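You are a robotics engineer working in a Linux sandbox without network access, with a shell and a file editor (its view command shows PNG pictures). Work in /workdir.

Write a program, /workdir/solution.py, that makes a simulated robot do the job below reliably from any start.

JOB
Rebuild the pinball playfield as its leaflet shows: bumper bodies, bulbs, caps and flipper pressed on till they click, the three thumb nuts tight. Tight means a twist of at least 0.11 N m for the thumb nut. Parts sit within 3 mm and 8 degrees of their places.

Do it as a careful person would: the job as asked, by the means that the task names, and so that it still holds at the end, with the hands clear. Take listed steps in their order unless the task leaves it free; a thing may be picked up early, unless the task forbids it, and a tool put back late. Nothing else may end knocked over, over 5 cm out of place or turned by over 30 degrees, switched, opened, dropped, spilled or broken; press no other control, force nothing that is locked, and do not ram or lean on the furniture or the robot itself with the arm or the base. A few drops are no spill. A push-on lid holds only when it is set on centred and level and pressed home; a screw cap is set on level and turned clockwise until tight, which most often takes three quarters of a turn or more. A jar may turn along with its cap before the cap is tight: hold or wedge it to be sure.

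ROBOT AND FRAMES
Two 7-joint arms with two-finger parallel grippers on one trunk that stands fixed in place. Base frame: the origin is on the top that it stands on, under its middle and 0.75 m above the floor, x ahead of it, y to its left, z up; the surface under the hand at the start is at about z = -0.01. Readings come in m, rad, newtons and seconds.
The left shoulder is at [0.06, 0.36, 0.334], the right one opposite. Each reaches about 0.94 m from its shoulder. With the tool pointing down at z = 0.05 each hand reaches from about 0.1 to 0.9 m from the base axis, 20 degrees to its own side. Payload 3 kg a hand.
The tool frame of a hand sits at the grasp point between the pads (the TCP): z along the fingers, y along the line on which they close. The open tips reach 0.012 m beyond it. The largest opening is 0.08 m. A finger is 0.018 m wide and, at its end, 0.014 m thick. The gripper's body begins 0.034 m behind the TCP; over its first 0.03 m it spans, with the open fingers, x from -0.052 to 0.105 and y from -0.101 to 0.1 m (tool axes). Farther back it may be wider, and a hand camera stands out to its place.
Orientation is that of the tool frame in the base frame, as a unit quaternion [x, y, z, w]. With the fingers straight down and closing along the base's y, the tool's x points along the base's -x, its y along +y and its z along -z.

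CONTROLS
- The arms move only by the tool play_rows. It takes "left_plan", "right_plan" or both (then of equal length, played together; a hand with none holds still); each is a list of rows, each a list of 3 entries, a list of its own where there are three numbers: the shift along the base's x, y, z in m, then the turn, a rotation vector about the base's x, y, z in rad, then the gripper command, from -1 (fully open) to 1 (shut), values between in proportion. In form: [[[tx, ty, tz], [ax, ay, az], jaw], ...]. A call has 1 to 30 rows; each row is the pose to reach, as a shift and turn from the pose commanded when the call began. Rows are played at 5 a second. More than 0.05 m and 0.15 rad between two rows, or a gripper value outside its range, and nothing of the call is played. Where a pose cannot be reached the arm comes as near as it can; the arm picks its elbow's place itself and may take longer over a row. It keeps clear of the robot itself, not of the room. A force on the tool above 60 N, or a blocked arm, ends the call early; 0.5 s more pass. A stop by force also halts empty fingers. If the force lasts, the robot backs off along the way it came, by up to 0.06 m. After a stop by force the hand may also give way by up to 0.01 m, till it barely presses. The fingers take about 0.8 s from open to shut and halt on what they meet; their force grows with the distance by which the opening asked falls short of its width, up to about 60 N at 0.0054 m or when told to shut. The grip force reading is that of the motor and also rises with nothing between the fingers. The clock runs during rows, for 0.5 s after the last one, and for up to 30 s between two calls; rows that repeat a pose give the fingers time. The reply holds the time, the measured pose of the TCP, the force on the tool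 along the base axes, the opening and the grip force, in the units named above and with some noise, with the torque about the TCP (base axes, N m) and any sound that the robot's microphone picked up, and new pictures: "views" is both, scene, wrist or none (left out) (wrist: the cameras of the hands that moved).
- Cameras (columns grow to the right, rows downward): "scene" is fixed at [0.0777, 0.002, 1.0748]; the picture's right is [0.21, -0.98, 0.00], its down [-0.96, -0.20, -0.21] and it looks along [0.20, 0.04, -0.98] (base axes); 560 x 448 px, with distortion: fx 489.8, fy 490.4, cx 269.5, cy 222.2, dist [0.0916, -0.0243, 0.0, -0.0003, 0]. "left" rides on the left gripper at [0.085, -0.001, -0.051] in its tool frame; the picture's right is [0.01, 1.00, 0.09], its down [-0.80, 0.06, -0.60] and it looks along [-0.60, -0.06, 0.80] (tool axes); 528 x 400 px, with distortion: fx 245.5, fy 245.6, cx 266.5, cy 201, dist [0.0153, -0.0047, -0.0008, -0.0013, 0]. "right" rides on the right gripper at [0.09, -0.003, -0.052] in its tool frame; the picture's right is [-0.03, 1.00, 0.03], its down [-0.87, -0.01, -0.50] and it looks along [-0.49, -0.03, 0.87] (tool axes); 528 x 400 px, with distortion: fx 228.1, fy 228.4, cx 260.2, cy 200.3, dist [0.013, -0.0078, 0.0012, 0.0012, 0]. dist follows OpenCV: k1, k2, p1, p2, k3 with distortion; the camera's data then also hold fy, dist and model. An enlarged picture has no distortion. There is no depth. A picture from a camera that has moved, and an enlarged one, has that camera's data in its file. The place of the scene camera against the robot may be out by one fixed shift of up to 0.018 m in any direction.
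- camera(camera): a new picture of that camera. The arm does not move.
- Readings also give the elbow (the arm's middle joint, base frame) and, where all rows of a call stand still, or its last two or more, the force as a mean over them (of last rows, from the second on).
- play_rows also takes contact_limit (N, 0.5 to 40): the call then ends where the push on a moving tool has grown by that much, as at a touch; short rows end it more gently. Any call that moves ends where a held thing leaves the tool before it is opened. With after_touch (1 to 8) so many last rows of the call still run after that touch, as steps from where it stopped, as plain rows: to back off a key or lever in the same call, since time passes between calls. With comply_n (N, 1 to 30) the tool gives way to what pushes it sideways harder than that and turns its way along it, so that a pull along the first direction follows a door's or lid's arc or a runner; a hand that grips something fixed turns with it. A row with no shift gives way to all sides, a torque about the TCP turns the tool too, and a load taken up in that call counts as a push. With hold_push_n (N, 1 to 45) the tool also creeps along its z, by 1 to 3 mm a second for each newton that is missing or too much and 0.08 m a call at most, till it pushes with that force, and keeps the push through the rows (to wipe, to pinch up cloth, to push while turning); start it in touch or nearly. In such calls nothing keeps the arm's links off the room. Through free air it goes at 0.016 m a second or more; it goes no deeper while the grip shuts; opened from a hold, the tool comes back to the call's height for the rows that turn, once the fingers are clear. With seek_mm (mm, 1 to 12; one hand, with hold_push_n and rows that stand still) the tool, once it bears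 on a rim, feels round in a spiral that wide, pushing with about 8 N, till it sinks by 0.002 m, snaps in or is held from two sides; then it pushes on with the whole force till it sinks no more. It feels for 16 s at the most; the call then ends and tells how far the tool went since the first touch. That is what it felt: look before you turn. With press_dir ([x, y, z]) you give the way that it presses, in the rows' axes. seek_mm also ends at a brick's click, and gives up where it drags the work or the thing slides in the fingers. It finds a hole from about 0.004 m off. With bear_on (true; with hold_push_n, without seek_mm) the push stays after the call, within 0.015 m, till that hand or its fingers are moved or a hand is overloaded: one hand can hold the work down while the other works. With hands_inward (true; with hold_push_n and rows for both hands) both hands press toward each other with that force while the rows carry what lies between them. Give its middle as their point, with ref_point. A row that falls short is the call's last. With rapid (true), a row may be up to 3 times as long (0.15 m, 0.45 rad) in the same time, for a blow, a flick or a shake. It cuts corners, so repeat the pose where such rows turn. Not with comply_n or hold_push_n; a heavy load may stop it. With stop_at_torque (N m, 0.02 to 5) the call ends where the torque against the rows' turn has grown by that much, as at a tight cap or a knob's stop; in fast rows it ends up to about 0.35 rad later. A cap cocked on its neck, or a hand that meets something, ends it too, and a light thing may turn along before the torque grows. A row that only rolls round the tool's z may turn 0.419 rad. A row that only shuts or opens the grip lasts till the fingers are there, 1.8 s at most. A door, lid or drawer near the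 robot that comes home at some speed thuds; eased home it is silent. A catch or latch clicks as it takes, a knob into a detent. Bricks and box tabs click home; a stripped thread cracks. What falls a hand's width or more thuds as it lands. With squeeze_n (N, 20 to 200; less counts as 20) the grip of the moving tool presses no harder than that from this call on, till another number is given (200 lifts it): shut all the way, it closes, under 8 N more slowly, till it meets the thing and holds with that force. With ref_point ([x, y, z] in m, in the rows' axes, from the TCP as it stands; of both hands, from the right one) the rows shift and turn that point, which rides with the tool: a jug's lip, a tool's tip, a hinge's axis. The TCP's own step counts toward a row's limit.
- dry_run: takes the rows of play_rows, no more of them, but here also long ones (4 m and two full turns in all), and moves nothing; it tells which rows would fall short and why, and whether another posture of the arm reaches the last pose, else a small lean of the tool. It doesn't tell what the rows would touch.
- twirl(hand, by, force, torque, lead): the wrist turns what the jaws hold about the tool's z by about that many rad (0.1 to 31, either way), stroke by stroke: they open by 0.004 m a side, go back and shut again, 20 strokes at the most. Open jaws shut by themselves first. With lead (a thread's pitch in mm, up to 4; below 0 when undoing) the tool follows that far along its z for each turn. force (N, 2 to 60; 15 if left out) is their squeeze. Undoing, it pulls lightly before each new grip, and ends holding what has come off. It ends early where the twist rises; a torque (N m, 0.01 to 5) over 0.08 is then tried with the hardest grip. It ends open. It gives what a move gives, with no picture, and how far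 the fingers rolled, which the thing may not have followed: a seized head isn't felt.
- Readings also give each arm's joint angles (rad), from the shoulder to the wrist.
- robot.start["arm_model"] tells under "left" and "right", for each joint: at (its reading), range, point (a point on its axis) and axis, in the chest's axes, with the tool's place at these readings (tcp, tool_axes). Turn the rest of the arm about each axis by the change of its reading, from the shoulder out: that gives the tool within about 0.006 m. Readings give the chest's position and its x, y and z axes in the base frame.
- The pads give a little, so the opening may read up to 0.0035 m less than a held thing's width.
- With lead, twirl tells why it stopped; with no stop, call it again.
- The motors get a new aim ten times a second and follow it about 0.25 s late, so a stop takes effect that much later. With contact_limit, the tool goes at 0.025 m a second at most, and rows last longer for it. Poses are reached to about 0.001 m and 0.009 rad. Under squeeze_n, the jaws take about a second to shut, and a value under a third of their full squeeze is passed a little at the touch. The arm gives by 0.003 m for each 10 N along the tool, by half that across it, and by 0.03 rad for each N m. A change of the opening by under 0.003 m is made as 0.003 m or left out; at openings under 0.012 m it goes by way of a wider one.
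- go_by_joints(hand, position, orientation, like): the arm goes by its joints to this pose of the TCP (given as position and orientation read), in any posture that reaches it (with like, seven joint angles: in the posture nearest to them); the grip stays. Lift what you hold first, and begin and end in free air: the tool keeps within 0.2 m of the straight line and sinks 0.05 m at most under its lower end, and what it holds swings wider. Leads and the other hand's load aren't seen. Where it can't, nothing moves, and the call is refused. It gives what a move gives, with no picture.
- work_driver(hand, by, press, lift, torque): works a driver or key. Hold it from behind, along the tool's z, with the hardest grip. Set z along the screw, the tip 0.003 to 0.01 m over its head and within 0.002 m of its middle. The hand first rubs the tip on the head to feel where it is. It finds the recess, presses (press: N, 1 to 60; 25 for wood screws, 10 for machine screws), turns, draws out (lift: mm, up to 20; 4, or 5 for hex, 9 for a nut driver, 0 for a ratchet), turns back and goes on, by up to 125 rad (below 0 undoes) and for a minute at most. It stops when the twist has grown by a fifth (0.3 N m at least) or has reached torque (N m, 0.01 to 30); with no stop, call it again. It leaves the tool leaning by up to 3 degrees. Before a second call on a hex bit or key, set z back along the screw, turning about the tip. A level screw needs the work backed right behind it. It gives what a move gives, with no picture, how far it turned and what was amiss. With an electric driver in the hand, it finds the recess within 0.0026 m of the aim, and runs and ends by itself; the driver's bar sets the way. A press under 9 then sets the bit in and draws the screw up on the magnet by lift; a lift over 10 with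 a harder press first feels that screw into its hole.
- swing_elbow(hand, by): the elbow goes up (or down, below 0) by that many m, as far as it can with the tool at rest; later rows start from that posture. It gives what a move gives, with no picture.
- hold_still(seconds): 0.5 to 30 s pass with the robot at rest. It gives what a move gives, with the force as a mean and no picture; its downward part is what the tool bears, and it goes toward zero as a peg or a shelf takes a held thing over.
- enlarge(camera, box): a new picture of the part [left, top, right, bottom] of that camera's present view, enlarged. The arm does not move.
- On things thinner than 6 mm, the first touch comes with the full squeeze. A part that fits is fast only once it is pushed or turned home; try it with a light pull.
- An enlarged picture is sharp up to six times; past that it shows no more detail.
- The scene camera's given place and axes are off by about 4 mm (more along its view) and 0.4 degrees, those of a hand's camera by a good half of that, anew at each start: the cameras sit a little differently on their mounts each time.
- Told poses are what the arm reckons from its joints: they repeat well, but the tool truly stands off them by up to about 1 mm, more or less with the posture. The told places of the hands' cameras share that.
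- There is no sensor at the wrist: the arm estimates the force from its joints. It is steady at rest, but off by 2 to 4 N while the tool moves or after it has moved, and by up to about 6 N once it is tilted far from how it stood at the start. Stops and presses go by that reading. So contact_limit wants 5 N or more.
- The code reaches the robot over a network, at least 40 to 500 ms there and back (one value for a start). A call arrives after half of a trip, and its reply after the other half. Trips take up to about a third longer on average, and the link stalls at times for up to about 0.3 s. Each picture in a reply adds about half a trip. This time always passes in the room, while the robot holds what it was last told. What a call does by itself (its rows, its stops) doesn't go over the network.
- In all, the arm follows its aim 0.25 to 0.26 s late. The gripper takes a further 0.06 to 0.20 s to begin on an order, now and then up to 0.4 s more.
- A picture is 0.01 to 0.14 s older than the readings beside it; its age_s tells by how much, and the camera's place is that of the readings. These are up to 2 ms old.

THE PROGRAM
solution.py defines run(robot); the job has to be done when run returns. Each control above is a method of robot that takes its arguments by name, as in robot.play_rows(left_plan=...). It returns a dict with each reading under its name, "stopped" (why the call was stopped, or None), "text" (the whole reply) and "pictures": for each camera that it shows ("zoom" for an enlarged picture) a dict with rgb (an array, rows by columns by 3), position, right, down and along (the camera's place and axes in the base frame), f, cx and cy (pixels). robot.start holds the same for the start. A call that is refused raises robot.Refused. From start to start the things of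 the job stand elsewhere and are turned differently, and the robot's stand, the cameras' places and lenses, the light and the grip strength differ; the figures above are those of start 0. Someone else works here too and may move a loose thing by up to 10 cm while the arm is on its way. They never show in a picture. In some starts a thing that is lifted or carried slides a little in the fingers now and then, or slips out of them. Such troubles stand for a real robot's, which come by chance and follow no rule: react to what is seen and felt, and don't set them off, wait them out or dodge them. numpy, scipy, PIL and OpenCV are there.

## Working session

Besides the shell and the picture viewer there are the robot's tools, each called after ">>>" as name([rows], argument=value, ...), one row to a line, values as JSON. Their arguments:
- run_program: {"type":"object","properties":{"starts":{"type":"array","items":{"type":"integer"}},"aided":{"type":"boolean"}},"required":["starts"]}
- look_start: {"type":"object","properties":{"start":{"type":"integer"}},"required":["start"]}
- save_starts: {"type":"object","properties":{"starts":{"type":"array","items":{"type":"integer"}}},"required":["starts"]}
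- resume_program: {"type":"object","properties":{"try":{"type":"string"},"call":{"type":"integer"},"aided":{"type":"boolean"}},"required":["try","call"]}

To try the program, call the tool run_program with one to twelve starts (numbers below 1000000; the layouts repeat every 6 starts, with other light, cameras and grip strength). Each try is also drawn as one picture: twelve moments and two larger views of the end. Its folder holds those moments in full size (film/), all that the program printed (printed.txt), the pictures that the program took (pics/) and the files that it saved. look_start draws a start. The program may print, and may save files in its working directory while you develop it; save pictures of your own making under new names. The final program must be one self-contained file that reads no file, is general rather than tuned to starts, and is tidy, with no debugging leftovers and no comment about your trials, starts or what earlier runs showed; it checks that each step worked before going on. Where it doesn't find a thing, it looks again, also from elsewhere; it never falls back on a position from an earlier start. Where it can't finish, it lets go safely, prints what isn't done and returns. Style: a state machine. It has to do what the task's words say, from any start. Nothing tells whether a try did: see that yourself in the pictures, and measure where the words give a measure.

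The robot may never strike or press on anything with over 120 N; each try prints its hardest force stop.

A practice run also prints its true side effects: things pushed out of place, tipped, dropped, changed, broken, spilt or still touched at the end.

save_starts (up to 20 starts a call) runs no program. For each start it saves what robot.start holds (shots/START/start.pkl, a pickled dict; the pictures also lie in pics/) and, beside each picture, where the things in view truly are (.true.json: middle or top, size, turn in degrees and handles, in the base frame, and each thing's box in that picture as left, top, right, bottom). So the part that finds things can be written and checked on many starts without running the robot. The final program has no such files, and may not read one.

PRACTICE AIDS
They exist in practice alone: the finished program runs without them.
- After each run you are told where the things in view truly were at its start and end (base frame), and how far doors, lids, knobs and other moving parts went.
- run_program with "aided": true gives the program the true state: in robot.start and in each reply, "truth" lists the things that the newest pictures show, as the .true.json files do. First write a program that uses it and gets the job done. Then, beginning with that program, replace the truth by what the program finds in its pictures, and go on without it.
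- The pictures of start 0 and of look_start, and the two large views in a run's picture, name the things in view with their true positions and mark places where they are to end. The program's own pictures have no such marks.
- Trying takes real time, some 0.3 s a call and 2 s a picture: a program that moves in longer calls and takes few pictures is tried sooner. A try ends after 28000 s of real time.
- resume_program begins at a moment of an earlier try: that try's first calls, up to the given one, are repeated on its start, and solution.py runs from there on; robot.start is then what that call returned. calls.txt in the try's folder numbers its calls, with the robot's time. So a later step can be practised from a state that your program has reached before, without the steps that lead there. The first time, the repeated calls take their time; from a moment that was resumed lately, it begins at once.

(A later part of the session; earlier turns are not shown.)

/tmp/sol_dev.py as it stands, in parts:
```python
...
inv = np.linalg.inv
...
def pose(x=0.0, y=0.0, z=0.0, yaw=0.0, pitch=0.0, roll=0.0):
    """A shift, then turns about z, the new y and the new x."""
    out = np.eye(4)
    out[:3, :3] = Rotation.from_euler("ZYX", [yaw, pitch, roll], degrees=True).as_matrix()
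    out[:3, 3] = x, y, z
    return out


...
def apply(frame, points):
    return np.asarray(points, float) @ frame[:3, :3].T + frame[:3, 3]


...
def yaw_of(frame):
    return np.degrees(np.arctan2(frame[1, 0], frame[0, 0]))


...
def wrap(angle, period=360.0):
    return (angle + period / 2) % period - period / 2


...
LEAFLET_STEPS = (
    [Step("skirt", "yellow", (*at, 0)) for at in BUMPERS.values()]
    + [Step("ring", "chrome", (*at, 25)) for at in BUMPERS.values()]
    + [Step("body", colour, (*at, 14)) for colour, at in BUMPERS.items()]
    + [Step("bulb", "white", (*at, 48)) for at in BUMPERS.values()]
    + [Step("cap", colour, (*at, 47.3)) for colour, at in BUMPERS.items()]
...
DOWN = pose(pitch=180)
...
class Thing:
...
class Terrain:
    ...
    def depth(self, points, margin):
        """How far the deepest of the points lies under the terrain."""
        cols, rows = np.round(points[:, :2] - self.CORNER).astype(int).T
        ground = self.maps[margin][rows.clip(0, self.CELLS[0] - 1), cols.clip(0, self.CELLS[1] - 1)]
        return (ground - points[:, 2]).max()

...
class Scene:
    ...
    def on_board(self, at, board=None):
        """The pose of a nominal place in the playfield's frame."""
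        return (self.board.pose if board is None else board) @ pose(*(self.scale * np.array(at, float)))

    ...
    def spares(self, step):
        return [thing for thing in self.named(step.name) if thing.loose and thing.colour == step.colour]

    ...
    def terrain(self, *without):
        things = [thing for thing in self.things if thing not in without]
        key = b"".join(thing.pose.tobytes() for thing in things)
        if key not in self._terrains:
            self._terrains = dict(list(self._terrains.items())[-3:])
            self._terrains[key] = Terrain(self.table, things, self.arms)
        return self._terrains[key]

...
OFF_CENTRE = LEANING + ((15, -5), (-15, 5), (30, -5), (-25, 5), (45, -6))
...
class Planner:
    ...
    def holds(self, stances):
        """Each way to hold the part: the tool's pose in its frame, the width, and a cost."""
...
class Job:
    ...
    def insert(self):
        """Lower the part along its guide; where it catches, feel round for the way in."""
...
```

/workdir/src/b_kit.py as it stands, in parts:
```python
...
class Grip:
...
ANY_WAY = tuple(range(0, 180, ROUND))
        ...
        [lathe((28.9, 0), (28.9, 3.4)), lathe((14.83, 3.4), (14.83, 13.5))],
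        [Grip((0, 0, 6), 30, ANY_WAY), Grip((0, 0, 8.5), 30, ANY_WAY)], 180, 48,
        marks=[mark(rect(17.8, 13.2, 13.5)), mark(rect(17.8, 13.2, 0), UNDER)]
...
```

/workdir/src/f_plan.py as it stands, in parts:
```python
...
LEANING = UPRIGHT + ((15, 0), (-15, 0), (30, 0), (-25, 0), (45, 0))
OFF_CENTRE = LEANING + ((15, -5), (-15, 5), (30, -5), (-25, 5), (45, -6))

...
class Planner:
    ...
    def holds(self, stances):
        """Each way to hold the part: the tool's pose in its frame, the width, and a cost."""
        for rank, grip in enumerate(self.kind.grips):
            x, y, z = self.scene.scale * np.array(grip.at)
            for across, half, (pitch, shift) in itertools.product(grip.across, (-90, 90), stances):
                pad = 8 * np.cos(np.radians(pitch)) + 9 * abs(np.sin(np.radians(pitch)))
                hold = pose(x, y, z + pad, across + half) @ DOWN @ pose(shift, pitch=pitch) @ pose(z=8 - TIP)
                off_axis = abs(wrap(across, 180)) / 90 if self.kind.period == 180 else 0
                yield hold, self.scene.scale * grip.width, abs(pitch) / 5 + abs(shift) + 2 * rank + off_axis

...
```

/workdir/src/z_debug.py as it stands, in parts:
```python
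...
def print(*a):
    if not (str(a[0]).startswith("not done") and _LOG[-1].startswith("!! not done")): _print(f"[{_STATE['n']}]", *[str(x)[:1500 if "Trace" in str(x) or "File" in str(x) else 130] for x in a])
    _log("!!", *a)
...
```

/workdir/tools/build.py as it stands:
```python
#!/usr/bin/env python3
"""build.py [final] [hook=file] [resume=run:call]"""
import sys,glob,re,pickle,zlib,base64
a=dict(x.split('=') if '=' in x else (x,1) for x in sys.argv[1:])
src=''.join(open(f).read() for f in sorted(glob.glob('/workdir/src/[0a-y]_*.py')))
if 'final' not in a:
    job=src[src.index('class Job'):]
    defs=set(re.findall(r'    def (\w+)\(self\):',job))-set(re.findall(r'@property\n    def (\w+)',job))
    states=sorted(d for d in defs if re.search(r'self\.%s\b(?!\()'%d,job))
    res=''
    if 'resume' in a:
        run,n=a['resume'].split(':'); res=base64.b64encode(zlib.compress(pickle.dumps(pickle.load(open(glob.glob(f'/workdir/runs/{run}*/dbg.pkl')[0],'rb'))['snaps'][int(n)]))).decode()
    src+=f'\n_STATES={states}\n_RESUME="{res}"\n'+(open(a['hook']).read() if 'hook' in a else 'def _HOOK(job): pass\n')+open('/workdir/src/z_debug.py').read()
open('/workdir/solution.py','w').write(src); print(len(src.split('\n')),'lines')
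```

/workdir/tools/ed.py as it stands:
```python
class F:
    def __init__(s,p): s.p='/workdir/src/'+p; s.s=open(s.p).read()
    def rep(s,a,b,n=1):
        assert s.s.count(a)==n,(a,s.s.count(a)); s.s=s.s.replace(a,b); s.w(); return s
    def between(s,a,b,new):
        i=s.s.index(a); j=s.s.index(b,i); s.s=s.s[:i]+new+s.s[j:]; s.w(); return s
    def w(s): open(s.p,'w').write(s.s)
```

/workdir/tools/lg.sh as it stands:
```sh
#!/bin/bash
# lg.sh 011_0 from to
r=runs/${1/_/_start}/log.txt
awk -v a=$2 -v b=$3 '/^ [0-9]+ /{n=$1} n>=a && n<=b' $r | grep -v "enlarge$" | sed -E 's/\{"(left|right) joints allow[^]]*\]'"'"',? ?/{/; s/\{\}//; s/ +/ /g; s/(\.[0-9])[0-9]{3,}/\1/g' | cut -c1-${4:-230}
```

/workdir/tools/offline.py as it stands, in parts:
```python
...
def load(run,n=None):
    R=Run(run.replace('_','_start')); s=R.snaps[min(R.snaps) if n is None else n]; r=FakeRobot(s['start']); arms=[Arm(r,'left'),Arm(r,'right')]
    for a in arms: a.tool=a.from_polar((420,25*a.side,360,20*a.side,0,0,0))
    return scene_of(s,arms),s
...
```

```bash
cd /workdir/tools && cat > /tmp/l5.py <<'E'
import sys; sys.path.insert(0,'/workdir/tools')
from offline import *
for k in (5,3):
  for upto in(12,18):
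    sc,s=load(f'011_{k}')
    if k==3: sc.things.append(Thing('nut',sc.shapes['nut'],pose(275,-61,sc.table,-100),'brass',True))
    part=max(sc.spares(LEAFLET_STEPS[-1]),key=lambda t:apply(inv(sc.board.pose),t.centre)[1])
    for st in LEAFLET_STEPS[:upto]:
        t=[t for t in sc.spares(st) if t is not part][0]; t.pose=sc.on_board(st.seat); t.loose=False
    P=Planner(sc,LEAFLET_STEPS[-1],sc.arms[0],[]); ter=sc.terrain(part); a=sc.arms[0]; o=[]
    for stn in OFF_CENTRE+((0,5),(0,-5),(20,-7),(-20,7)):
        r=[]
        for hold,w,c in P.holds([stn]):
            T=part.pose@hold; fi=a.finger_points+(0,w/2+3,0); df=ter.depth(apply(T,np.r_[fi,fi*(1,-1,1)]),1); db=ter.depth(apply(T,a.body_points),1)+1.5
            r.append((max(df,db),df,db,wrap(yaw_of(T@DOWN)-yaw_of(sc.board.pose))))
        o.append('%s f%.0f b%.0f y%.0f'%(stn,*min(r)[1:]))
    print(k,upto,apply(inv(sc.board.pose),part.centre),*o,sep=' | ')
E
python3 /tmp/l5.py
```

```text
5 | 12 | [ 102.92 -116.19  -36.  ] | (0, 0) f40 b-5 y-74 | (15, 0) f36 b3 y-89 | (-15, 0) f36 b12 y91 | (30, 0) f34 b-20 y-89 | (-25, 0) f35 b6 y91 | (45, 0) f40 b-10 y-74 | (15, -5) f-3 b3 y-89 | (-15, 5) f-3 b-11 y91 | (30, -5) f31 b-21 y-89 | (-25, 5) f32 b6 y91 | (45, -6) f33 b-10 y-74 | (0, 5) f5 b26 y91 | (0, -5) f5 b10 y-89 | (20, -7) f-3 b-6 y-89 | (-20, 7) f-3 b-4 y91
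5 | 18 | [ 102.92 -116.19  -36.  ] | (0, 0) f40 b17 y-74 | (15, 0) f36 b11 y-89 | (-15, 0) f36 b12 y91 | (30, 0) f34 b-9 y-89 | (-25, 0) f35 b-1 y91 | (45, 0) f40 b-10 y-74 | (15, -5) f-3 b11 y-89 | (-15, 5) f-3 b7 y91 | (30, -5) f31 b-12 y-89 | (-25, 5) f32 b-8 y91 | (45, -6) f33 b-10 y-74 | (0, 5) f5 b26 y91 | (0, -5) f5 b18 y-89 | (20, -7) f-3 b3 y-89 | (-20, 7) f-3 b2 y91
3 | 12 | [  84.41 -108.8   -32.84] | (0, 0) f36 b-0 y-90 | (15, 0) f29 b31 y90 | (-15, 0) f29 b20 y-90 | (30, 0) f29 b-11 y-90 | (-25, 0) f30 b-6 y90 | (45, 0) f26 b-9 y-90 | (15, -5) f-3 b-31 y-90 | (-15, 5) f-3 b-24 y90 | (30, -5) f-3 b-14 y-90 | (-25, 5) f-3 b-6 y90 | (45, -6) f34 b-9 y-60 | (0, 5) f-3 b19 y90 | (0, -5) f-3 b-8 y-90 | (20, -7) f-3 b-12 y-90 | (-20, 7) f-3 b-16 y90
3 | 18 | [  84.41 -108.8   -32.84] | (0, 0) f36 b15 y-90 | (15, 0) f32 b10 y-90 | (-15, 0) f32 b5 y90 | (30, 0) f29 b-11 y-90 | (-25, 0) f30 b-6 y90 | (45, 0) f26 b-9 y-90 | (15, -5) f-3 b8 y-90 | (-15, 5) f-3 b0 y90 | (30, -5) f-3 b-14 y-90 | (-25, 5) f-3 b-6 y90 | (45, -6) f34 b-9 y-60 | (0, 5) f-3 b19 y90 | (0, -5) f-3 b15 y-90 | (20, -7) f-3 b1 y-90 | (-20, 7) f-3 b-5 y90
```

```bash
cd /workdir && python3 - <<'E'
import sys; sys.path.insert(0,'/workdir/tools')
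from ed import F
f=F('f_plan.py')
f.rep("((15, -5), (-15, 5), (30, -5), (-25, 5), (45, -6))","((15, -5), (-15, 5), (30, -7), (-25, 7))")
f.rep('''                pad = 8 * np.cos(np.radians(pitch)) + 9 * abs(np.sin(np.radians(pitch)))
                hold = pose(x, y, z + pad, across + half)''','''                corner = max(z - 2, min(z, 1.2)) if pitch else z
                pad = 8 * np.cos(np.radians(pitch)) + 9 * abs(np.sin(np.radians(pitch)))
                hold = pose(x, y, corner + pad, across + half)''')
F('b_kit.py').rep("[Grip((0, 0, 6), 30, ANY_WAY),","[Grip((0, 0, 6.5), 30, ANY_WAY),")
E
cd tools; python3 offline.py; cd ..; python3 tools/build.py
```

```text
0 skirt:r5/p-0/2s target:r4/p-0/0s flipper:r9/p15/1s shield:l4/p-0/1s
1 target:r4/p-0/0s flipper:l9/p15/1s post:r5/p-0/1s shield:l14/p9/DRAG/2s[ 244. -106.] nut:r13/p15/SET DOWN/2s
2 skirt:r5/p-0/4s skirt:r12/p-25/2s body:r5/p-15/1s target:r5/p-0/0s flipper:r5/p-0/1s post:r6/p-15/1s shield:l5/p-0/0s
3 skirt:r5/p-0/2s target:r5/p-0/0s flipper:l9/p-0/SET DOWN/1s nut:l27/p-25/SET DOWN/1s
4 skirt:r9/p-25/2s target:r5/p-0/0s flipper:l7/p-0/1s post:r5/p-0/1s shield:l5/p-0/1s nut:l10/p-0/2s
5 skirt:r6/p-0/6s skirt:r9/p-25/2s target:l6/p-0/0s flipper:l10/p-0/SET DOWN/0s post:r6/p-15/1s shield:l6/p-0/0s nut:l27/p-25/SET DOWN/1s
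1628 lines
```

>>> run_program(starts=[12,13,14,15,16,17])

```text
start 12: the program ran to its end; ended at 637 s after 527 calls; force stops 0; side effects: none; picture: runs/014_start12/film.png
truly, at the start (base frame, m): bumper skirt middle [0.358, 0.244, -0.003], turned -80.0 degrees; bumper ring middle [0.52, -0.174, 0.023], turned -93.0 degrees; bumper skirt middle [0.3, 0.359, -0.003], turned -139.0 degrees; bumper ring middle [0.515, -0.26, 0.023], turned -93.0 degrees; green post middle [0.249, 0.134, 0.003], turned 88.0 degrees; green post middle [0.207, 0.061, 0.003], turned 57.0 degrees; slingshot shield middle [0.365, -0.18, 0.002], turned -93.0 degrees; purple target middle [0.444, -0.256, 0.017], turned -93.0 degrees; red bumper body middle [0.451, 0.198, 0.009], turned 68.0 degrees; white bulb middle [0.45, -0.146, 0.012], turned 87.0 degrees; red bumper cap middle [0.539, 0.195, 0.001], turned 77.0 degrees; blue bumper body middle [0.442, 0.298, 0.009], turned 66.0 degrees; white bulb middle [0.447, -0.189, 0.012], turned 87.0 degrees; blue bumper cap middle [0.632, 0.329, 0.001], turned 63.0 degrees; thumb nut middle [0.17, -0.008, -0.003], turned 115.0 degrees; thumb nut middle [0.244, -0.072, -0.003], turned 121.0 degrees
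truly, at the end (base frame, m): bumper skirt middle [0.439, 0.115, 0.035], turned -94.0 degrees; bumper ring middle [0.439, 0.115, 0.032], turned -93.0 degrees; bumper skirt middle [0.444, 0.026, 0.035], turned -93.0 degrees; bumper ring middle [0.443, 0.027, 0.032], turned -93.0 degrees; green post middle [0.169, 0.181, 0.003], turned 95.0 degrees; green post middle [0.249, 0.134, 0.003], turned 88.0 degrees; green post middle [0.207, 0.061, 0.003], turned 57.0 degrees; slingshot shield middle [0.365, -0.18, 0.002], turned -93.0 degrees; purple target middle [0.444, -0.256, 0.017], turned -93.0 degrees; red bumper body middle [0.439, 0.115, 0.061], turned 69.0 degrees; white bulb middle [0.439, 0.115, 0.08], turned 95.0 degrees; red bumper cap middle [0.539, 0.195, 0.001], turned 77.0 degrees; blue bumper body middle [0.444, 0.026, 0.061], turned 36.0 degrees; white bulb middle [0.424, -0.161, -0.004], turned 28.0 degrees; blue bumper cap middle [0.632, 0.329, 0.001], turned 63.0 degrees; thumb nut middle [0.244, -0.072, -0.003], turned 121.0 degrees
[296] press: the bulb did not click
[317] press: the bulb did not click
[335] press: the bulb did not click
[350] approach: the bulb is not where it was
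[525] no white bulb was found
[527] not done: white bulb at (17, 52)
calls 527 t 637.5 cpu 59

start 13: the program ran to its end; ended at 619 s after 520 calls; force stops 0; side effects: none; picture: runs/014_start13/film.png
truly, at the start (base frame, m): bumper skirt middle [0.349, 0.254, 0.0], turned -78.0 degrees; bumper ring middle [0.488, -0.178, 0.025], turned -94.0 degrees; bumper skirt middle [0.305, 0.342, 0.0], turned -111.0 degrees; bumper ring middle [0.483, -0.262, 0.025], turned -94.0 degrees; green post middle [0.232, 0.308, 0.006], turned 70.0 degrees; green post middle [0.207, 0.205, 0.006], turned 93.0 degrees; green post middle [0.145, 0.066, 0.006], turned 121.0 degrees; slingshot shield middle [0.313, -0.135, 0.002], turned -102.0 degrees; purple target middle [0.413, -0.257, 0.02], turned -94.0 degrees; red bumper body middle [0.427, 0.219, 0.012], turned 106.0 degrees; white bulb middle [0.42, -0.151, 0.015], turned 86.0 degrees; red bumper cap middle [0.517, 0.236, 0.004], turned 82.0 degrees; blue bumper body middle [0.434, 0.335, 0.012], turned 74.0 degrees; white bulb middle [0.417, -0.192, 0.015], turned 86.0 degrees; blue bumper cap middle [0.587, 0.342, 0.004], turned 87.0 degrees; thumb nut middle [0.246, -0.013, 0.0], turned 123.0 degrees
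truly, at the end (base frame, m): bumper skirt middle [0.41, 0.11, 0.038], turned -94.0 degrees; bumper ring middle [0.41, 0.11, 0.035], turned -93.0 degrees; bumper skirt middle [0.415, 0.024, 0.038], turned -94.0 degrees; bumper ring middle [0.414, 0.024, 0.035], turned -93.0 degrees; green post middle [0.232, 0.308, 0.006], turned 70.0 degrees; green post middle [0.207, 0.205, 0.006], turned 93.0 degrees; green post middle [0.145, 0.066, 0.006], turned 121.0 degrees; slingshot shield middle [0.313, -0.135, 0.002], turned -102.0 degrees; purple target middle [0.413, -0.257, 0.02], turned -94.0 degrees; red bumper body middle [0.41, 0.11, 0.062], turned 105.0 degrees; white bulb middle [0.41, 0.11, 0.08], turned 94.0 degrees; red bumper cap middle [0.517, 0.236, 0.004], turned 82.0 degrees; blue bumper body middle [0.415, 0.024, 0.062], turned 26.0 degrees; white bulb middle [0.398, -0.154, -0.001], turned 153.0 degrees; blue bumper cap middle [0.587, 0.342, 0.004], turned 87.0 degrees; thumb nut middle [0.246, -0.013, 0.0], turned 123.0 degrees
[288] press: the bulb did not click
[303] approach: the bulb is not where it was
[518] no white bulb was found
[520] not done: white bulb at (17, 52)
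calls 520 t 618.5 cpu 60

start 14: the program ran to its end; ended at 237 s after 211 calls; force stops 0; side effects: none; picture: runs/014_start14/film.png
truly, at the start (base frame, m): bumper skirt middle [0.267, 0.253, 0.006], turned -59.0 degrees; bumper ring middle [0.534, -0.113, 0.034], turned -79.0 degrees; bumper ring middle [0.551, -0.206, 0.034], turned -79.0 degrees; green post middle [0.184, 0.076, 0.012], turned 74.0 degrees; slingshot shield middle [0.37, -0.163, 0.011], turned -76.0 degrees; purple target middle [0.474, -0.22, 0.028], turned -79.0 degrees; red bumper body middle [0.355, 0.27, 0.019], turned 117.0 degrees; white bulb middle [0.452, -0.102, 0.022], turned 101.0 degrees; red bumper cap middle [0.444, 0.298, 0.01], turned 95.0 degrees; blue bumper body middle [0.338, 0.378, 0.019], turned 91.0 degrees; white bulb middle [0.461, -0.148, 0.022], turned 101.0 degrees; blue bumper cap middle [0.442, 0.428, 0.01], turned 77.0 degrees; thumb nut middle [0.233, -0.085, 0.005], turned 126.0 degrees; thumb nut middle [0.199, -0.047, 0.005], turned 104.0 degrees; thumb nut middle [0.245, -0.215, 0.005], turned 128.0 degrees; white flipper middle [0.36, -0.249, 0.01], turned -5.0 degrees
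truly, at the end (base frame, m): bumper skirt middle [0.383, 0.15, 0.047], turned -79.0 degrees; bumper ring middle [0.534, -0.113, 0.034], turned -79.0 degrees; bumper skirt middle [0.187, 0.358, 0.006], turned -146.0 degrees; bumper ring middle [0.551, -0.206, 0.034], turned -79.0 degrees; green post middle [0.152, 0.215, 0.012], turned 69.0 degrees; green post middle [0.184, 0.076, 0.012], turned 74.0 degrees; green post middle [0.141, 0.116, 0.012], turned 96.0 degrees; slingshot shield middle [0.37, -0.163, 0.011], turned -76.0 degrees; purple target middle [0.474, -0.22, 0.028], turned -79.0 degrees; red bumper body middle [0.355, 0.27, 0.019], turned 117.0 degrees; white bulb middle [0.452, -0.102, 0.022], turned 101.0 degrees; red bumper cap middle [0.444, 0.298, 0.01], turned 95.0 degrees; blue bumper body middle [0.338, 0.378, 0.019], turned 91.0 degrees; white bulb middle [0.461, -0.148, 0.022], turned 101.0 degrees; blue bumper cap middle [0.442, 0.428, 0.01], turned 77.0 degrees; thumb nut middle [0.233, -0.085, 0.005], turned 126.0 degrees
[132] choose: no hand can take the skirt
[143] choose: no hand can take the skirt
[154] choose: no hand can take the skirt
[165] choose: no hand can take the skirt
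[176] choose: no hand can take the skirt
[187] choose: no hand can take the skirt
[198] choose: no hand can take the skirt
[209] choose: no hand can take the skirt
[211] not done: yellow skirt at (17, 52)
calls 211 t 236.8 cpu 70

start 15: the program ran to its end; ended at 1363 s after 600 calls; force stops 0; side effects: none; picture: runs/014_start15/film.png
truly, at the start (base frame, m): bumper skirt middle [0.384, 0.201, -0.001], turned -78.0 degrees; bumper ring middle [0.498, -0.227, 0.025], turned -100.0 degrees; bumper skirt middle [0.333, 0.341, -0.001], turned -123.0 degrees; bumper ring middle [0.483, -0.315, 0.025], turned -100.0 degrees; green post middle [0.237, 0.167, 0.005], turned 103.0 degrees; green post middle [0.233, 0.077, 0.005], turned 89.0 degrees; green post middle [0.273, 0.134, 0.005], turned 56.0 degrees; slingshot shield middle [0.339, -0.216, 0.004], turned -100.0 degrees; purple target middle [0.41, -0.302, 0.02], turned -100.0 degrees; red bumper body middle [0.484, 0.203, 0.011], turned 90.0 degrees; white bulb middle [0.429, -0.191, 0.014], turned 80.0 degrees; red bumper cap middle [0.563, 0.157, 0.003], turned 78.0 degrees; blue bumper body middle [0.498, 0.27, 0.011], turned 84.0 degrees; white bulb middle [0.422, -0.235, 0.014], turned 80.0 degrees; blue bumper cap middle [0.602, 0.299, 0.003], turned 105.0 degrees; thumb nut middle [0.188, 0.005, -0.001], turned 90.0 degrees
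truly, at the end (base frame, m): bumper skirt middle [0.449, 0.069, 0.038], turned -100.0 degrees; bumper ring middle [0.444, -0.022, 0.035], turned -100.0 degrees; bumper skirt middle [0.444, -0.021, 0.038], turned -99.0 degrees; bumper ring middle [0.45, 0.07, 0.035], turned -100.0 degrees; green post middle [0.391, -0.102, 0.044], turned 59.0 degrees; green post middle [0.315, -0.052, 0.044], turned 56.0 degrees; slingshot shield middle [0.353, -0.077, 0.059], turned -100.0 degrees; purple target middle [0.448, -0.1, 0.041], turned -100.0 degrees; red bumper body middle [0.449, 0.069, 0.064], turned 76.0 degrees; red bumper cap middle [0.449, 0.069, 0.089], turned 63.0 degrees; blue bumper body middle [0.444, -0.021, 0.064], turned 53.0 degrees; blue bumper cap middle [0.444, -0.021, 0.089], turned 60.0 degrees; thumb nut middle [0.391, -0.102, 0.067], turned -101.0 degrees; thumb nut middle [0.315, -0.052, 0.067], turned -50.0 degrees; thumb nut middle [0.329, -0.091, 0.067], turned -94.0 degrees; white flipper middle [0.336, 0.007, 0.043], turned -100.0 degrees
calls 600 t 1362.8 cpu 66

start 16: the program ran to its end; ended at 1436 s after 569 calls; force stops 0; side effects: none; picture: runs/014_start16/film.png
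truly, at the start (base frame, m): bumper skirt middle [0.331, 0.252, -0.002], turned -63.0 degrees; bumper ring middle [0.506, -0.158, 0.025], turned -91.0 degrees; bumper skirt middle [0.295, 0.397, -0.002], turned -126.0 degrees; bumper ring middle [0.504, -0.248, 0.025], turned -91.0 degrees; green post middle [0.235, 0.284, 0.004], turned 109.0 degrees; green post middle [0.219, 0.109, 0.004], turned 54.0 degrees; green post middle [0.146, 0.111, 0.004], turned 114.0 degrees; slingshot shield middle [0.344, -0.17, 0.003], turned -91.0 degrees; purple target middle [0.429, -0.246, 0.02], turned -91.0 degrees; red bumper body middle [0.415, 0.236, 0.011], turned 84.0 degrees; white bulb middle [0.432, -0.132, 0.014], turned 89.0 degrees; red bumper cap middle [0.491, 0.27, 0.003], turned 97.0 degrees; blue bumper body middle [0.43, 0.36, 0.011], turned 104.0 degrees; white bulb middle [0.431, -0.176, 0.014], turned 89.0 degrees; blue bumper cap middle [0.528, 0.384, 0.003], turned 108.0 degrees; thumb nut middle [0.198, -0.056, -0.002], turned 120.0 degrees
truly, at the end (base frame, m): bumper skirt middle [0.415, 0.129, 0.038], turned -91.0 degrees; bumper ring middle [0.415, 0.129, 0.035], turned -91.0 degrees; bumper skirt middle [0.423, 0.037, 0.038], turned -92.0 degrees; bumper ring middle [0.423, 0.037, 0.035], turned -91.0 degrees; slingshot shield middle [0.34, -0.032, 0.059], turned -91.0 degrees; purple target middle [0.439, -0.041, 0.041], turned -91.0 degrees; red bumper body middle [0.415, 0.129, 0.065], turned 67.0 degrees; red bumper cap middle [0.415, 0.129, 0.09], turned 67.0 degrees; blue bumper body middle [0.423, 0.037, 0.065], turned 58.0 degrees; blue bumper cap middle [0.423, 0.037, 0.09], turned 62.0 degrees; thumb nut middle [0.381, -0.052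, 0.068], turned -176.0 degrees; thumb nut middle [0.298, -0.013, 0.068], turned 135.0 degrees; thumb nut middle [0.317, -0.05, 0.068], turned 154.0 degrees; white flipper middle [0.31, 0.049, 0.043], turned -92.0 degrees; cream wheel middle [0.368, -0.557, 0.01], turned -79.0 degrees; leaflet middle [0.614, -0.791, 0.124], turned -91.0 degrees
calls 569 t 1436.1 cpu 75

start 17: the program ran to its end; ended at 2 s after 12 calls; force stops 0; side effects: none; picture: runs/014_start17/film.png
truly, at the start (base frame, m): bumper skirt middle [0.339, 0.216, -0.002], turned -80.0 degrees; bumper ring middle [0.516, -0.202, 0.027], turned -94.0 degrees; bumper skirt middle [0.254, 0.333, -0.002], turned -112.0 degrees; bumper ring middle [0.509, -0.299, 0.027], turned -94.0 degrees; green post middle [0.202, 0.254, 0.004], turned 98.0 degrees; green post middle [0.176, 0.153, 0.004], turned 63.0 degrees; green post middle [0.231, 0.184, 0.004], turned 71.0 degrees; slingshot shield middle [0.302, -0.201, 0.002], turned -89.0 degrees; purple target middle [0.428, -0.293, 0.021], turned -94.0 degrees; red bumper body middle [0.444, 0.23, 0.011], turned 75.0 degrees; white bulb middle [0.437, -0.17, 0.014], turned 86.0 degrees; red bumper cap middle [0.525, 0.203, 0.003], turned 94.0 degrees; blue bumper body middle [0.448, 0.316, 0.011], turned 78.0 degrees; white bulb middle [0.434, -0.218, 0.014], turned 86.0 degrees; blue bumper cap middle [0.535, 0.319, 0.003], turned 89.0 degrees; thumb nut middle [0.262, -0.079, -0.003], turned 59.0 degrees
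truly, at the end (base frame, m): bumper skirt middle [0.339, 0.216, -0.002], turned -80.0 degrees; bumper ring middle [0.516, -0.202, 0.027], turned -94.0 degrees; bumper skirt middle [0.254, 0.333, -0.002], turned -112.0 degrees; bumper ring middle [0.509, -0.299, 0.027], turned -94.0 degrees; green post middle [0.202, 0.254, 0.004], turned 98.0 degrees; green post middle [0.176, 0.153, 0.004], turned 63.0 degrees; green post middle [0.231, 0.184, 0.004], turned 71.0 degrees; slingshot shield middle [0.302, -0.201, 0.002], turned -89.0 degrees; purple target middle [0.428, -0.293, 0.021], turned -94.0 degrees; red bumper body middle [0.444, 0.23, 0.011], turned 75.0 degrees; white bulb middle [0.437, -0.17, 0.014], turned 86.0 degrees; red bumper cap middle [0.525, 0.203, 0.003], turned 94.0 degrees; blue bumper body middle [0.448, 0.316, 0.011], turned 78.0 degrees; white bulb middle [0.434, -0.218, 0.014], turned 86.0 degrees; blue bumper cap middle [0.535, 0.319, 0.003], turned 89.0 degrees; thumb nut middle [0.262, -0.079, -0.003], turned 59.0 degrees
[1] find_playfield: play_rows was refused: -1.0025000000000004 is not a number from -1 to 1
[2] find_playfield: play_rows was refused: -1.0025000000000004 is not a number from -1 to 1
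[3] find_playfield: play_rows was refused: -1.0025000000000004 is not a number from -1 to 1
[4] find_playfield: play_rows was refused: -1.0025000000000004 is not a number from -1 to 1
[5] find_playfield: play_rows was refused: -1.0025000000000004 is not a number from -1 to 1
[6] find_playfield: play_rows was refused: -1.0025000000000004 is not a number from -1 to 1
[7] find_playfield: play_rows was refused: -1.0025000000000004 is not a number from -1 to 1
[8] find_playfield: play_rows was refused: -1.0025000000000004 is not a number from -1 to 1
[9] find_playfield: play_rows was refused: -1.0025000000000004 is not a number from -1 to 1
[10] find_playfield: play_rows was refused: -1.0025000000000004 is not a number from -1 to 1
[11] find_playfield: play_rows was refused: -1.0025000000000004 is not a number from -1 to 1
[12] finish: play_rows was refused: -1.0025000000000004 is not a number from -1 to 1
[12] not done: yellow skirt at (-75, 42)
calls 12 t 0.0 cpu 1
```

```bash
cd /workdir && python3 tools/st.py 014 name=bulb; tools/lg.sh 014_13 270 304 170 | grep -v "^== [a-z]* white"; tools/lg.sh 014_14 120 131 220 | grep dry | sed 's/hand would fall short//'
```

```text
12 bulb 248 hand .88(-.6 0 .5 .4 .3 0) ins(.4 0 1.2) snap45 pre(1.5 0 -2.5) pop seat 1.00(-1.0 0 2.3 0 -.5 .1)
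12 bulb 274 hand .90(-.7 .3 .5 0 .3 0) ins(.5 -.2 1.4) pre(.7 0 -2.7) !press: the bulb did not click hand .88(-1.9 .8 -2.0 0 1.7 0) hand .84(-.2 -.3 -.1 -.3 -.2 0) SEEK ins(.7 -1.9 .2) pre(1.0 -1.5 -.3) !press: the bulb did not click hand .92(-.3 0 -.1 .3 .8 0) SEEK ins(1.4 -1.6 .3) pre(1.6 -1.7 -.4) !press: the bulb did not click hand .88(0 -.1 -.1 -.4 .3 0)
12 bulb 348 !approach: the bulb is not where it wa !no white bulb was found
13 bulb 238 hand .96(-1.2 0 1.1 .8 .2 0) hand .91(.2 0 0 0 .1 0) ins(.7 .2 1.2) snap45 pre(2.0 .4 -3.1) seat 1.00(-1.0 .1 1.2 0 .1 0)
13 bulb 266 hand .91(-1.4 .2 .4 -.2 .1 0) ins(.4 .2 1.5) pre(.6 0 -2.1) !press: the bulb did not click hand .92(-2.0 .1 -1.6 -2.7 2.5 -.1) hand .89(0 -.2 -.1 -.9 -.4 0)
13 bulb 301 !approach: the bulb is not where it wa !no white bulb was found
15 bulb 241 hand .86(-1.1 .2 .6 .9 .2 0) ins(.7 .1 1.3) snap45 pre(.6 .3 -.3) seat 1.00(-.9 0 1.7 0 -.9 .2)
15 bulb 267 hand .94(-3.4 .3 2.3 0 1.1 0) hand .92(.2 -.3 .1 .9 -.2 0) SEEK ins(1.5 -1.6 0) snap45 pre(1.2 -1.6 -1.4) seat 1.00(-.5 .8 1.4 0 -.4 -.6)
16 bulb 238 hand .93(-2.8 .6 1.7 -.4 .6 0) hand .91(.8 -.3 -.2 .4 -.1 0) ins(.9 -.4 .9) snap45 pre(.8 -.7 -.6) seat .97(-.3 1.1 1.4 0 -.4 -.2)
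16 bulb 266 hand .90(-1.3 .3 .5 -.1 -.3 0) ins(.8 -.1 1.3) snap45 pre(.6 -.2 .2) seat 1.00(.1 .9 1.2 0 -.2 -.3)
 fit#97 bulb 0.95 [ 418.34 -192.33 11.3 -93.67 0.06 0.22] d [ 0.94 0.63 0.69 -0.02 -0.25 0. ]
 271 t371.9 play_ l (1, [1.1, 1.4, -6.9]) P [419.1, -191.7, 42.8] F [1.1, -1.3, 1.2] w 24.4 
 272 t373.1 play_ l (3, [-0.8, -0.6, -13.0]) {'contact_limit': 9} P [417.5, -192.4, 29.6] F [0.6, -0.5, 0.9] w 24.4 
 273 t374.6 play_ l (2, [0.0, 0.0, 0.0]) {'squeeze_n': 200} P [417.7, -192.3, 29.6] F [0.5, -0.4, 1.0] w 8.9 
 274 t376.1 play_ l (4, [0.0, 0.0, 18.0]) {'contact_limit': 40} P [418.3, -191.9, 47.7] F [1.5, -0.7, -0.4] w 8.9 
 275 t376.9 play_ l (1, [0.0, 0.0, 0.0]) P [418.3, -192.0, 47.5] F [1.5, -0.7, -0.4] w 8.9 
 276 t379.6 play_ l (10, [-3.8, 215.8, 96.2]) P [414.5, 23.4, 143.5] F [1.2, -0.6, 1.3] w 8.9 
 fit#98 bulb 0.91 [ 1.44 0.2 -19.06 60.09 0.01 0.08] d [ 1.13 -0.22 -0.76 0.22 0.38 -0. ]
 held True [-1.4 0.19 0.42 -0.24 0.1 -0. ]
 278 t381.3 play_ l (2, [0.6, 1.2, -20.7]) P [415.0, 24.1, 123.1] F [0.8, -0.4, 1.2] w 8.9 
 279 t382.7 play_ l (4, [0.1, 0.5, -12.3]) {'contact_limit': 8} P [414.8, 24.9, 110.5] F [0.9, -0.3, 0.9] w 8.9 
 fit#99 bulb 0.88 [ 3.84 0.11 -21.29 60.08 0.71 1.03] d [-4.14 0.38 3.45 -0.16 -4.27 -0.01]
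 held True [-0.14 -0.03 0.24 -0.06 0.32 0. ]
 fit#100 playfield 0.93 [367.13 42.6 31.04 -93.67 0.01 -0.01] d [ 0.03 -0.13 0.13 0.01 0.01 -0.02]
 282 t384.9 play_ l (2, [0.5, -0.4, -3.4]) P [415.9, 24.2, 107.5] F [1.4, 0.3, 1.3] w 8.9 
 283 t386.0 play_ l (2, [-0.6, 0.3, -2.4]) P [415.0, 24.7, 105.3] F [2.0, 0.5, 1.0] w 8.9 
 off [-0.07 -0.26 10.58 -0.27 -0.43 -0.01]
 284 t387.7 play_ l (5, [0.3, -0.2, -12.6]) {'contact_limit': 8} P [415.2, 24.5, 96.3] F [0.9, -0.9, 1.8] w 8.9 STOP stopped in row 5 (left hand): contact
 285 t390.0 play_ l (8, [0.0, 0.0, 0.0]) {'hold_push_n': 12, 'press_dir': [-0.0, 0.0, -1.0]} P [415.6, 24.2, 96.2] F [0.4, -0.7, 12.2] w 8.9 
 off [ 0.4 0.22 1.48 0.23 0.02 -0.08]
 286 t392.3 play_ l (8, [0.0, 0.0, 0.0]) {'hold_push_n': 28, 'press_dir': [-0.1, 0.1, -0.9]} P [415.2, 23.8, 95.9] F [0.3, 1.2, 28.6] w 8.9 
 287 t394.5 play_ l (8, [0.0, 0.0, 0.0]) {'hold_push_n': 45, 'press_dir': [-0.1, 0.1, -0.9]} P [415.3, 24.0, 92.7] F [-3.0, 4.2, 45.8] w 9.6 
 288 t396.2 play_ l (5, [0.0, 0.0, -3.3]) P [415.3, 24.0, 92.6] F [-5.4, 7.0, 57.8] w 9.6 
 off [ 0.59 0.01 -2.13 0.13 -0.15 0.3 ]
!! press: the bulb did not click
 289 t397.6 play_ l (4, [-0.4, 0.6, 18.4]) P [414.8, 24.4, 92.9] F [6.6, -6.9, 3.8] w 9.5 
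 290 t400.1 play_ l (9, [0.0, 0.0, 50.8]) P [412.7, 27.7, 142.0] F [0.5, -1.2, -0.5] w 9.7 
 291 t401.6 play_ l (4, [1.8, -3.9, 1.7]) P [414.3, 23.0, 143.9] F [1.0, -0.4, 0.4] w 9.7 
 fit#101 bulb 0.92 [ 3.08 0.49 -17.48 60.19 -1.08 3.72] d [-4.94 0.1 4.5 2.68 -3.15 -0. ]
 held True [-2.01 0.11 -1.55 -2.7 2.47 -0.13]
== change_grip white bulb at (17, 52) (after call 292)
 293 t404.8 play_ l (8, [6.6, -215.5, -1.4]) P [420.9, -192.3, 142.5] F [1.0, 0.6, 2.1] w 9.7 
 fit#102 bulb 0.89 [ 3.19 0.31 -17.5 60.24 -2.42 4.19] d [-4.28 0.03 3.14 1.38 -5.89 0. ]
 held True [ 0.04 -0.21 -0.09 -0.91 -0.43 0. ]
== set_down white bulb at (17, 52) (after call 294)
 295 t407.7 play_ l (8, [-0.1, -0.6, -94.8]) P [421.1, -192.4, 47.7] F [0.8, -0.5, 0.4] w 9.7 
 296 t410.3 play_ l (12, [-0.3, -0.5, -23.1]) {'contact_limit': 6} P [421.5, -193.4, 34.0] F [0.9, 0.3, 1.6] w 9.7 STOP stopped in row 10 (left hand): contact
 297 t412.6 play_ l (8, [0.0, 0.0, 0.0]) {'hold_push_n': 6, 'press_dir': [-0.0, 0.0, -1.0]} P [421.7, -193.6, 34.0] F [1.2, -0.5, 4.9] w 9.7 
 298 t413.8 play_ l (2, [0.0, 0.0, 0.0]) P [421.4, -192.7, 32.1] F [1.2, -1.2, 1.3] w 16.6 
 299 t415.1 play_ l (3, [0.0, 0.0, 25.0]) P [421.1, -193.2, 56.7] F [2.1, -1.2, 0.6] w 16.6 
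 300 t421.3 play_ l (27, [19.5, 730.7, 303.3]) P [440.3, 538.0, 359.9] F [1.7, -0.7, 0.6] w 16.6 
 301 dry every row is in reach
 plan 2.2 right MOUNT [ 417.12 -192.83 28.92 26.33 -0. 0. ] [414.48 23.82 94.18 56.35 -0. 0. ] cpu 0.2
 302 t425.4 play_ r (14, [-23.8, 344.6, -231.1]) P [417.0, -192.8, 128.6] F [-1.8, 2.0, 1.6] w 23.8 
 fit#103 bulb 0.15 [ 413.57 -196.86 10.41 -108.67 -0.02 0.01] d [ 0.51 -0.3 0.01 -0.02 -0.01 0. ]
!! approach: the bulb is not where it was
 304 t426.6 play_ r (1, [0.0, 0.0, 0.5]) P [417.0, -192.7, 129.4] F [-3.4, 0.4, -0.7] w 23.8 
== look_again white bulb at (17, 52) (after call 304)
 123 dry right : row 8, 9 (row 8: the arm would meet the robot's body; short by 0.072 m and 0.0 rad; another posture of the arm reaches the last pose)
 124 dry right : row 7, 8, 9 (row 7: the arm would meet the other arm; short by 0.013 m and 0.122 rad; another posture of the arm reaches the last pose)
 125 dry right : row 7, 8, 9, 10 (row 7: the arm would meet the other arm; short by 0.038 m and 0.349 rad; another posture of the arm reaches the last pose)
 126 dry right : row 7, 8, 9 (row 7: the arm would meet the robot's body; short by 0.005 m and 0.035 rad; another posture of the arm reaches the last pose)
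 127 dry right : row 8 (row 8: the arm would meet the robot's body; short by 0.034 m and 0.0 rad; another posture of the arm reaches the last pose)
 128 dry right : row 7, 8, 9 (row 7: the arm would meet the other arm; short by 0.051 m and 0.506 rad; another posture of the arm reaches the last pose)
 129 dry right : row 8 (row 8: the arm would meet the robot's body; short by 0.034 m and 0.0 rad; another posture of the arm reaches the last pose)
 130 dry right : row 7, 8, 9 (row 7: the arm would meet the other arm; short by 0.033 m and 0.279 rad; another posture of the arm reaches the last pose)
 131 dry right : row 6, 7, 8, 9, 10 (row 6: the arm would meet the other arm; short by 0.006 m and 0.07 rad; another posture of the arm reaches the last pose)
```

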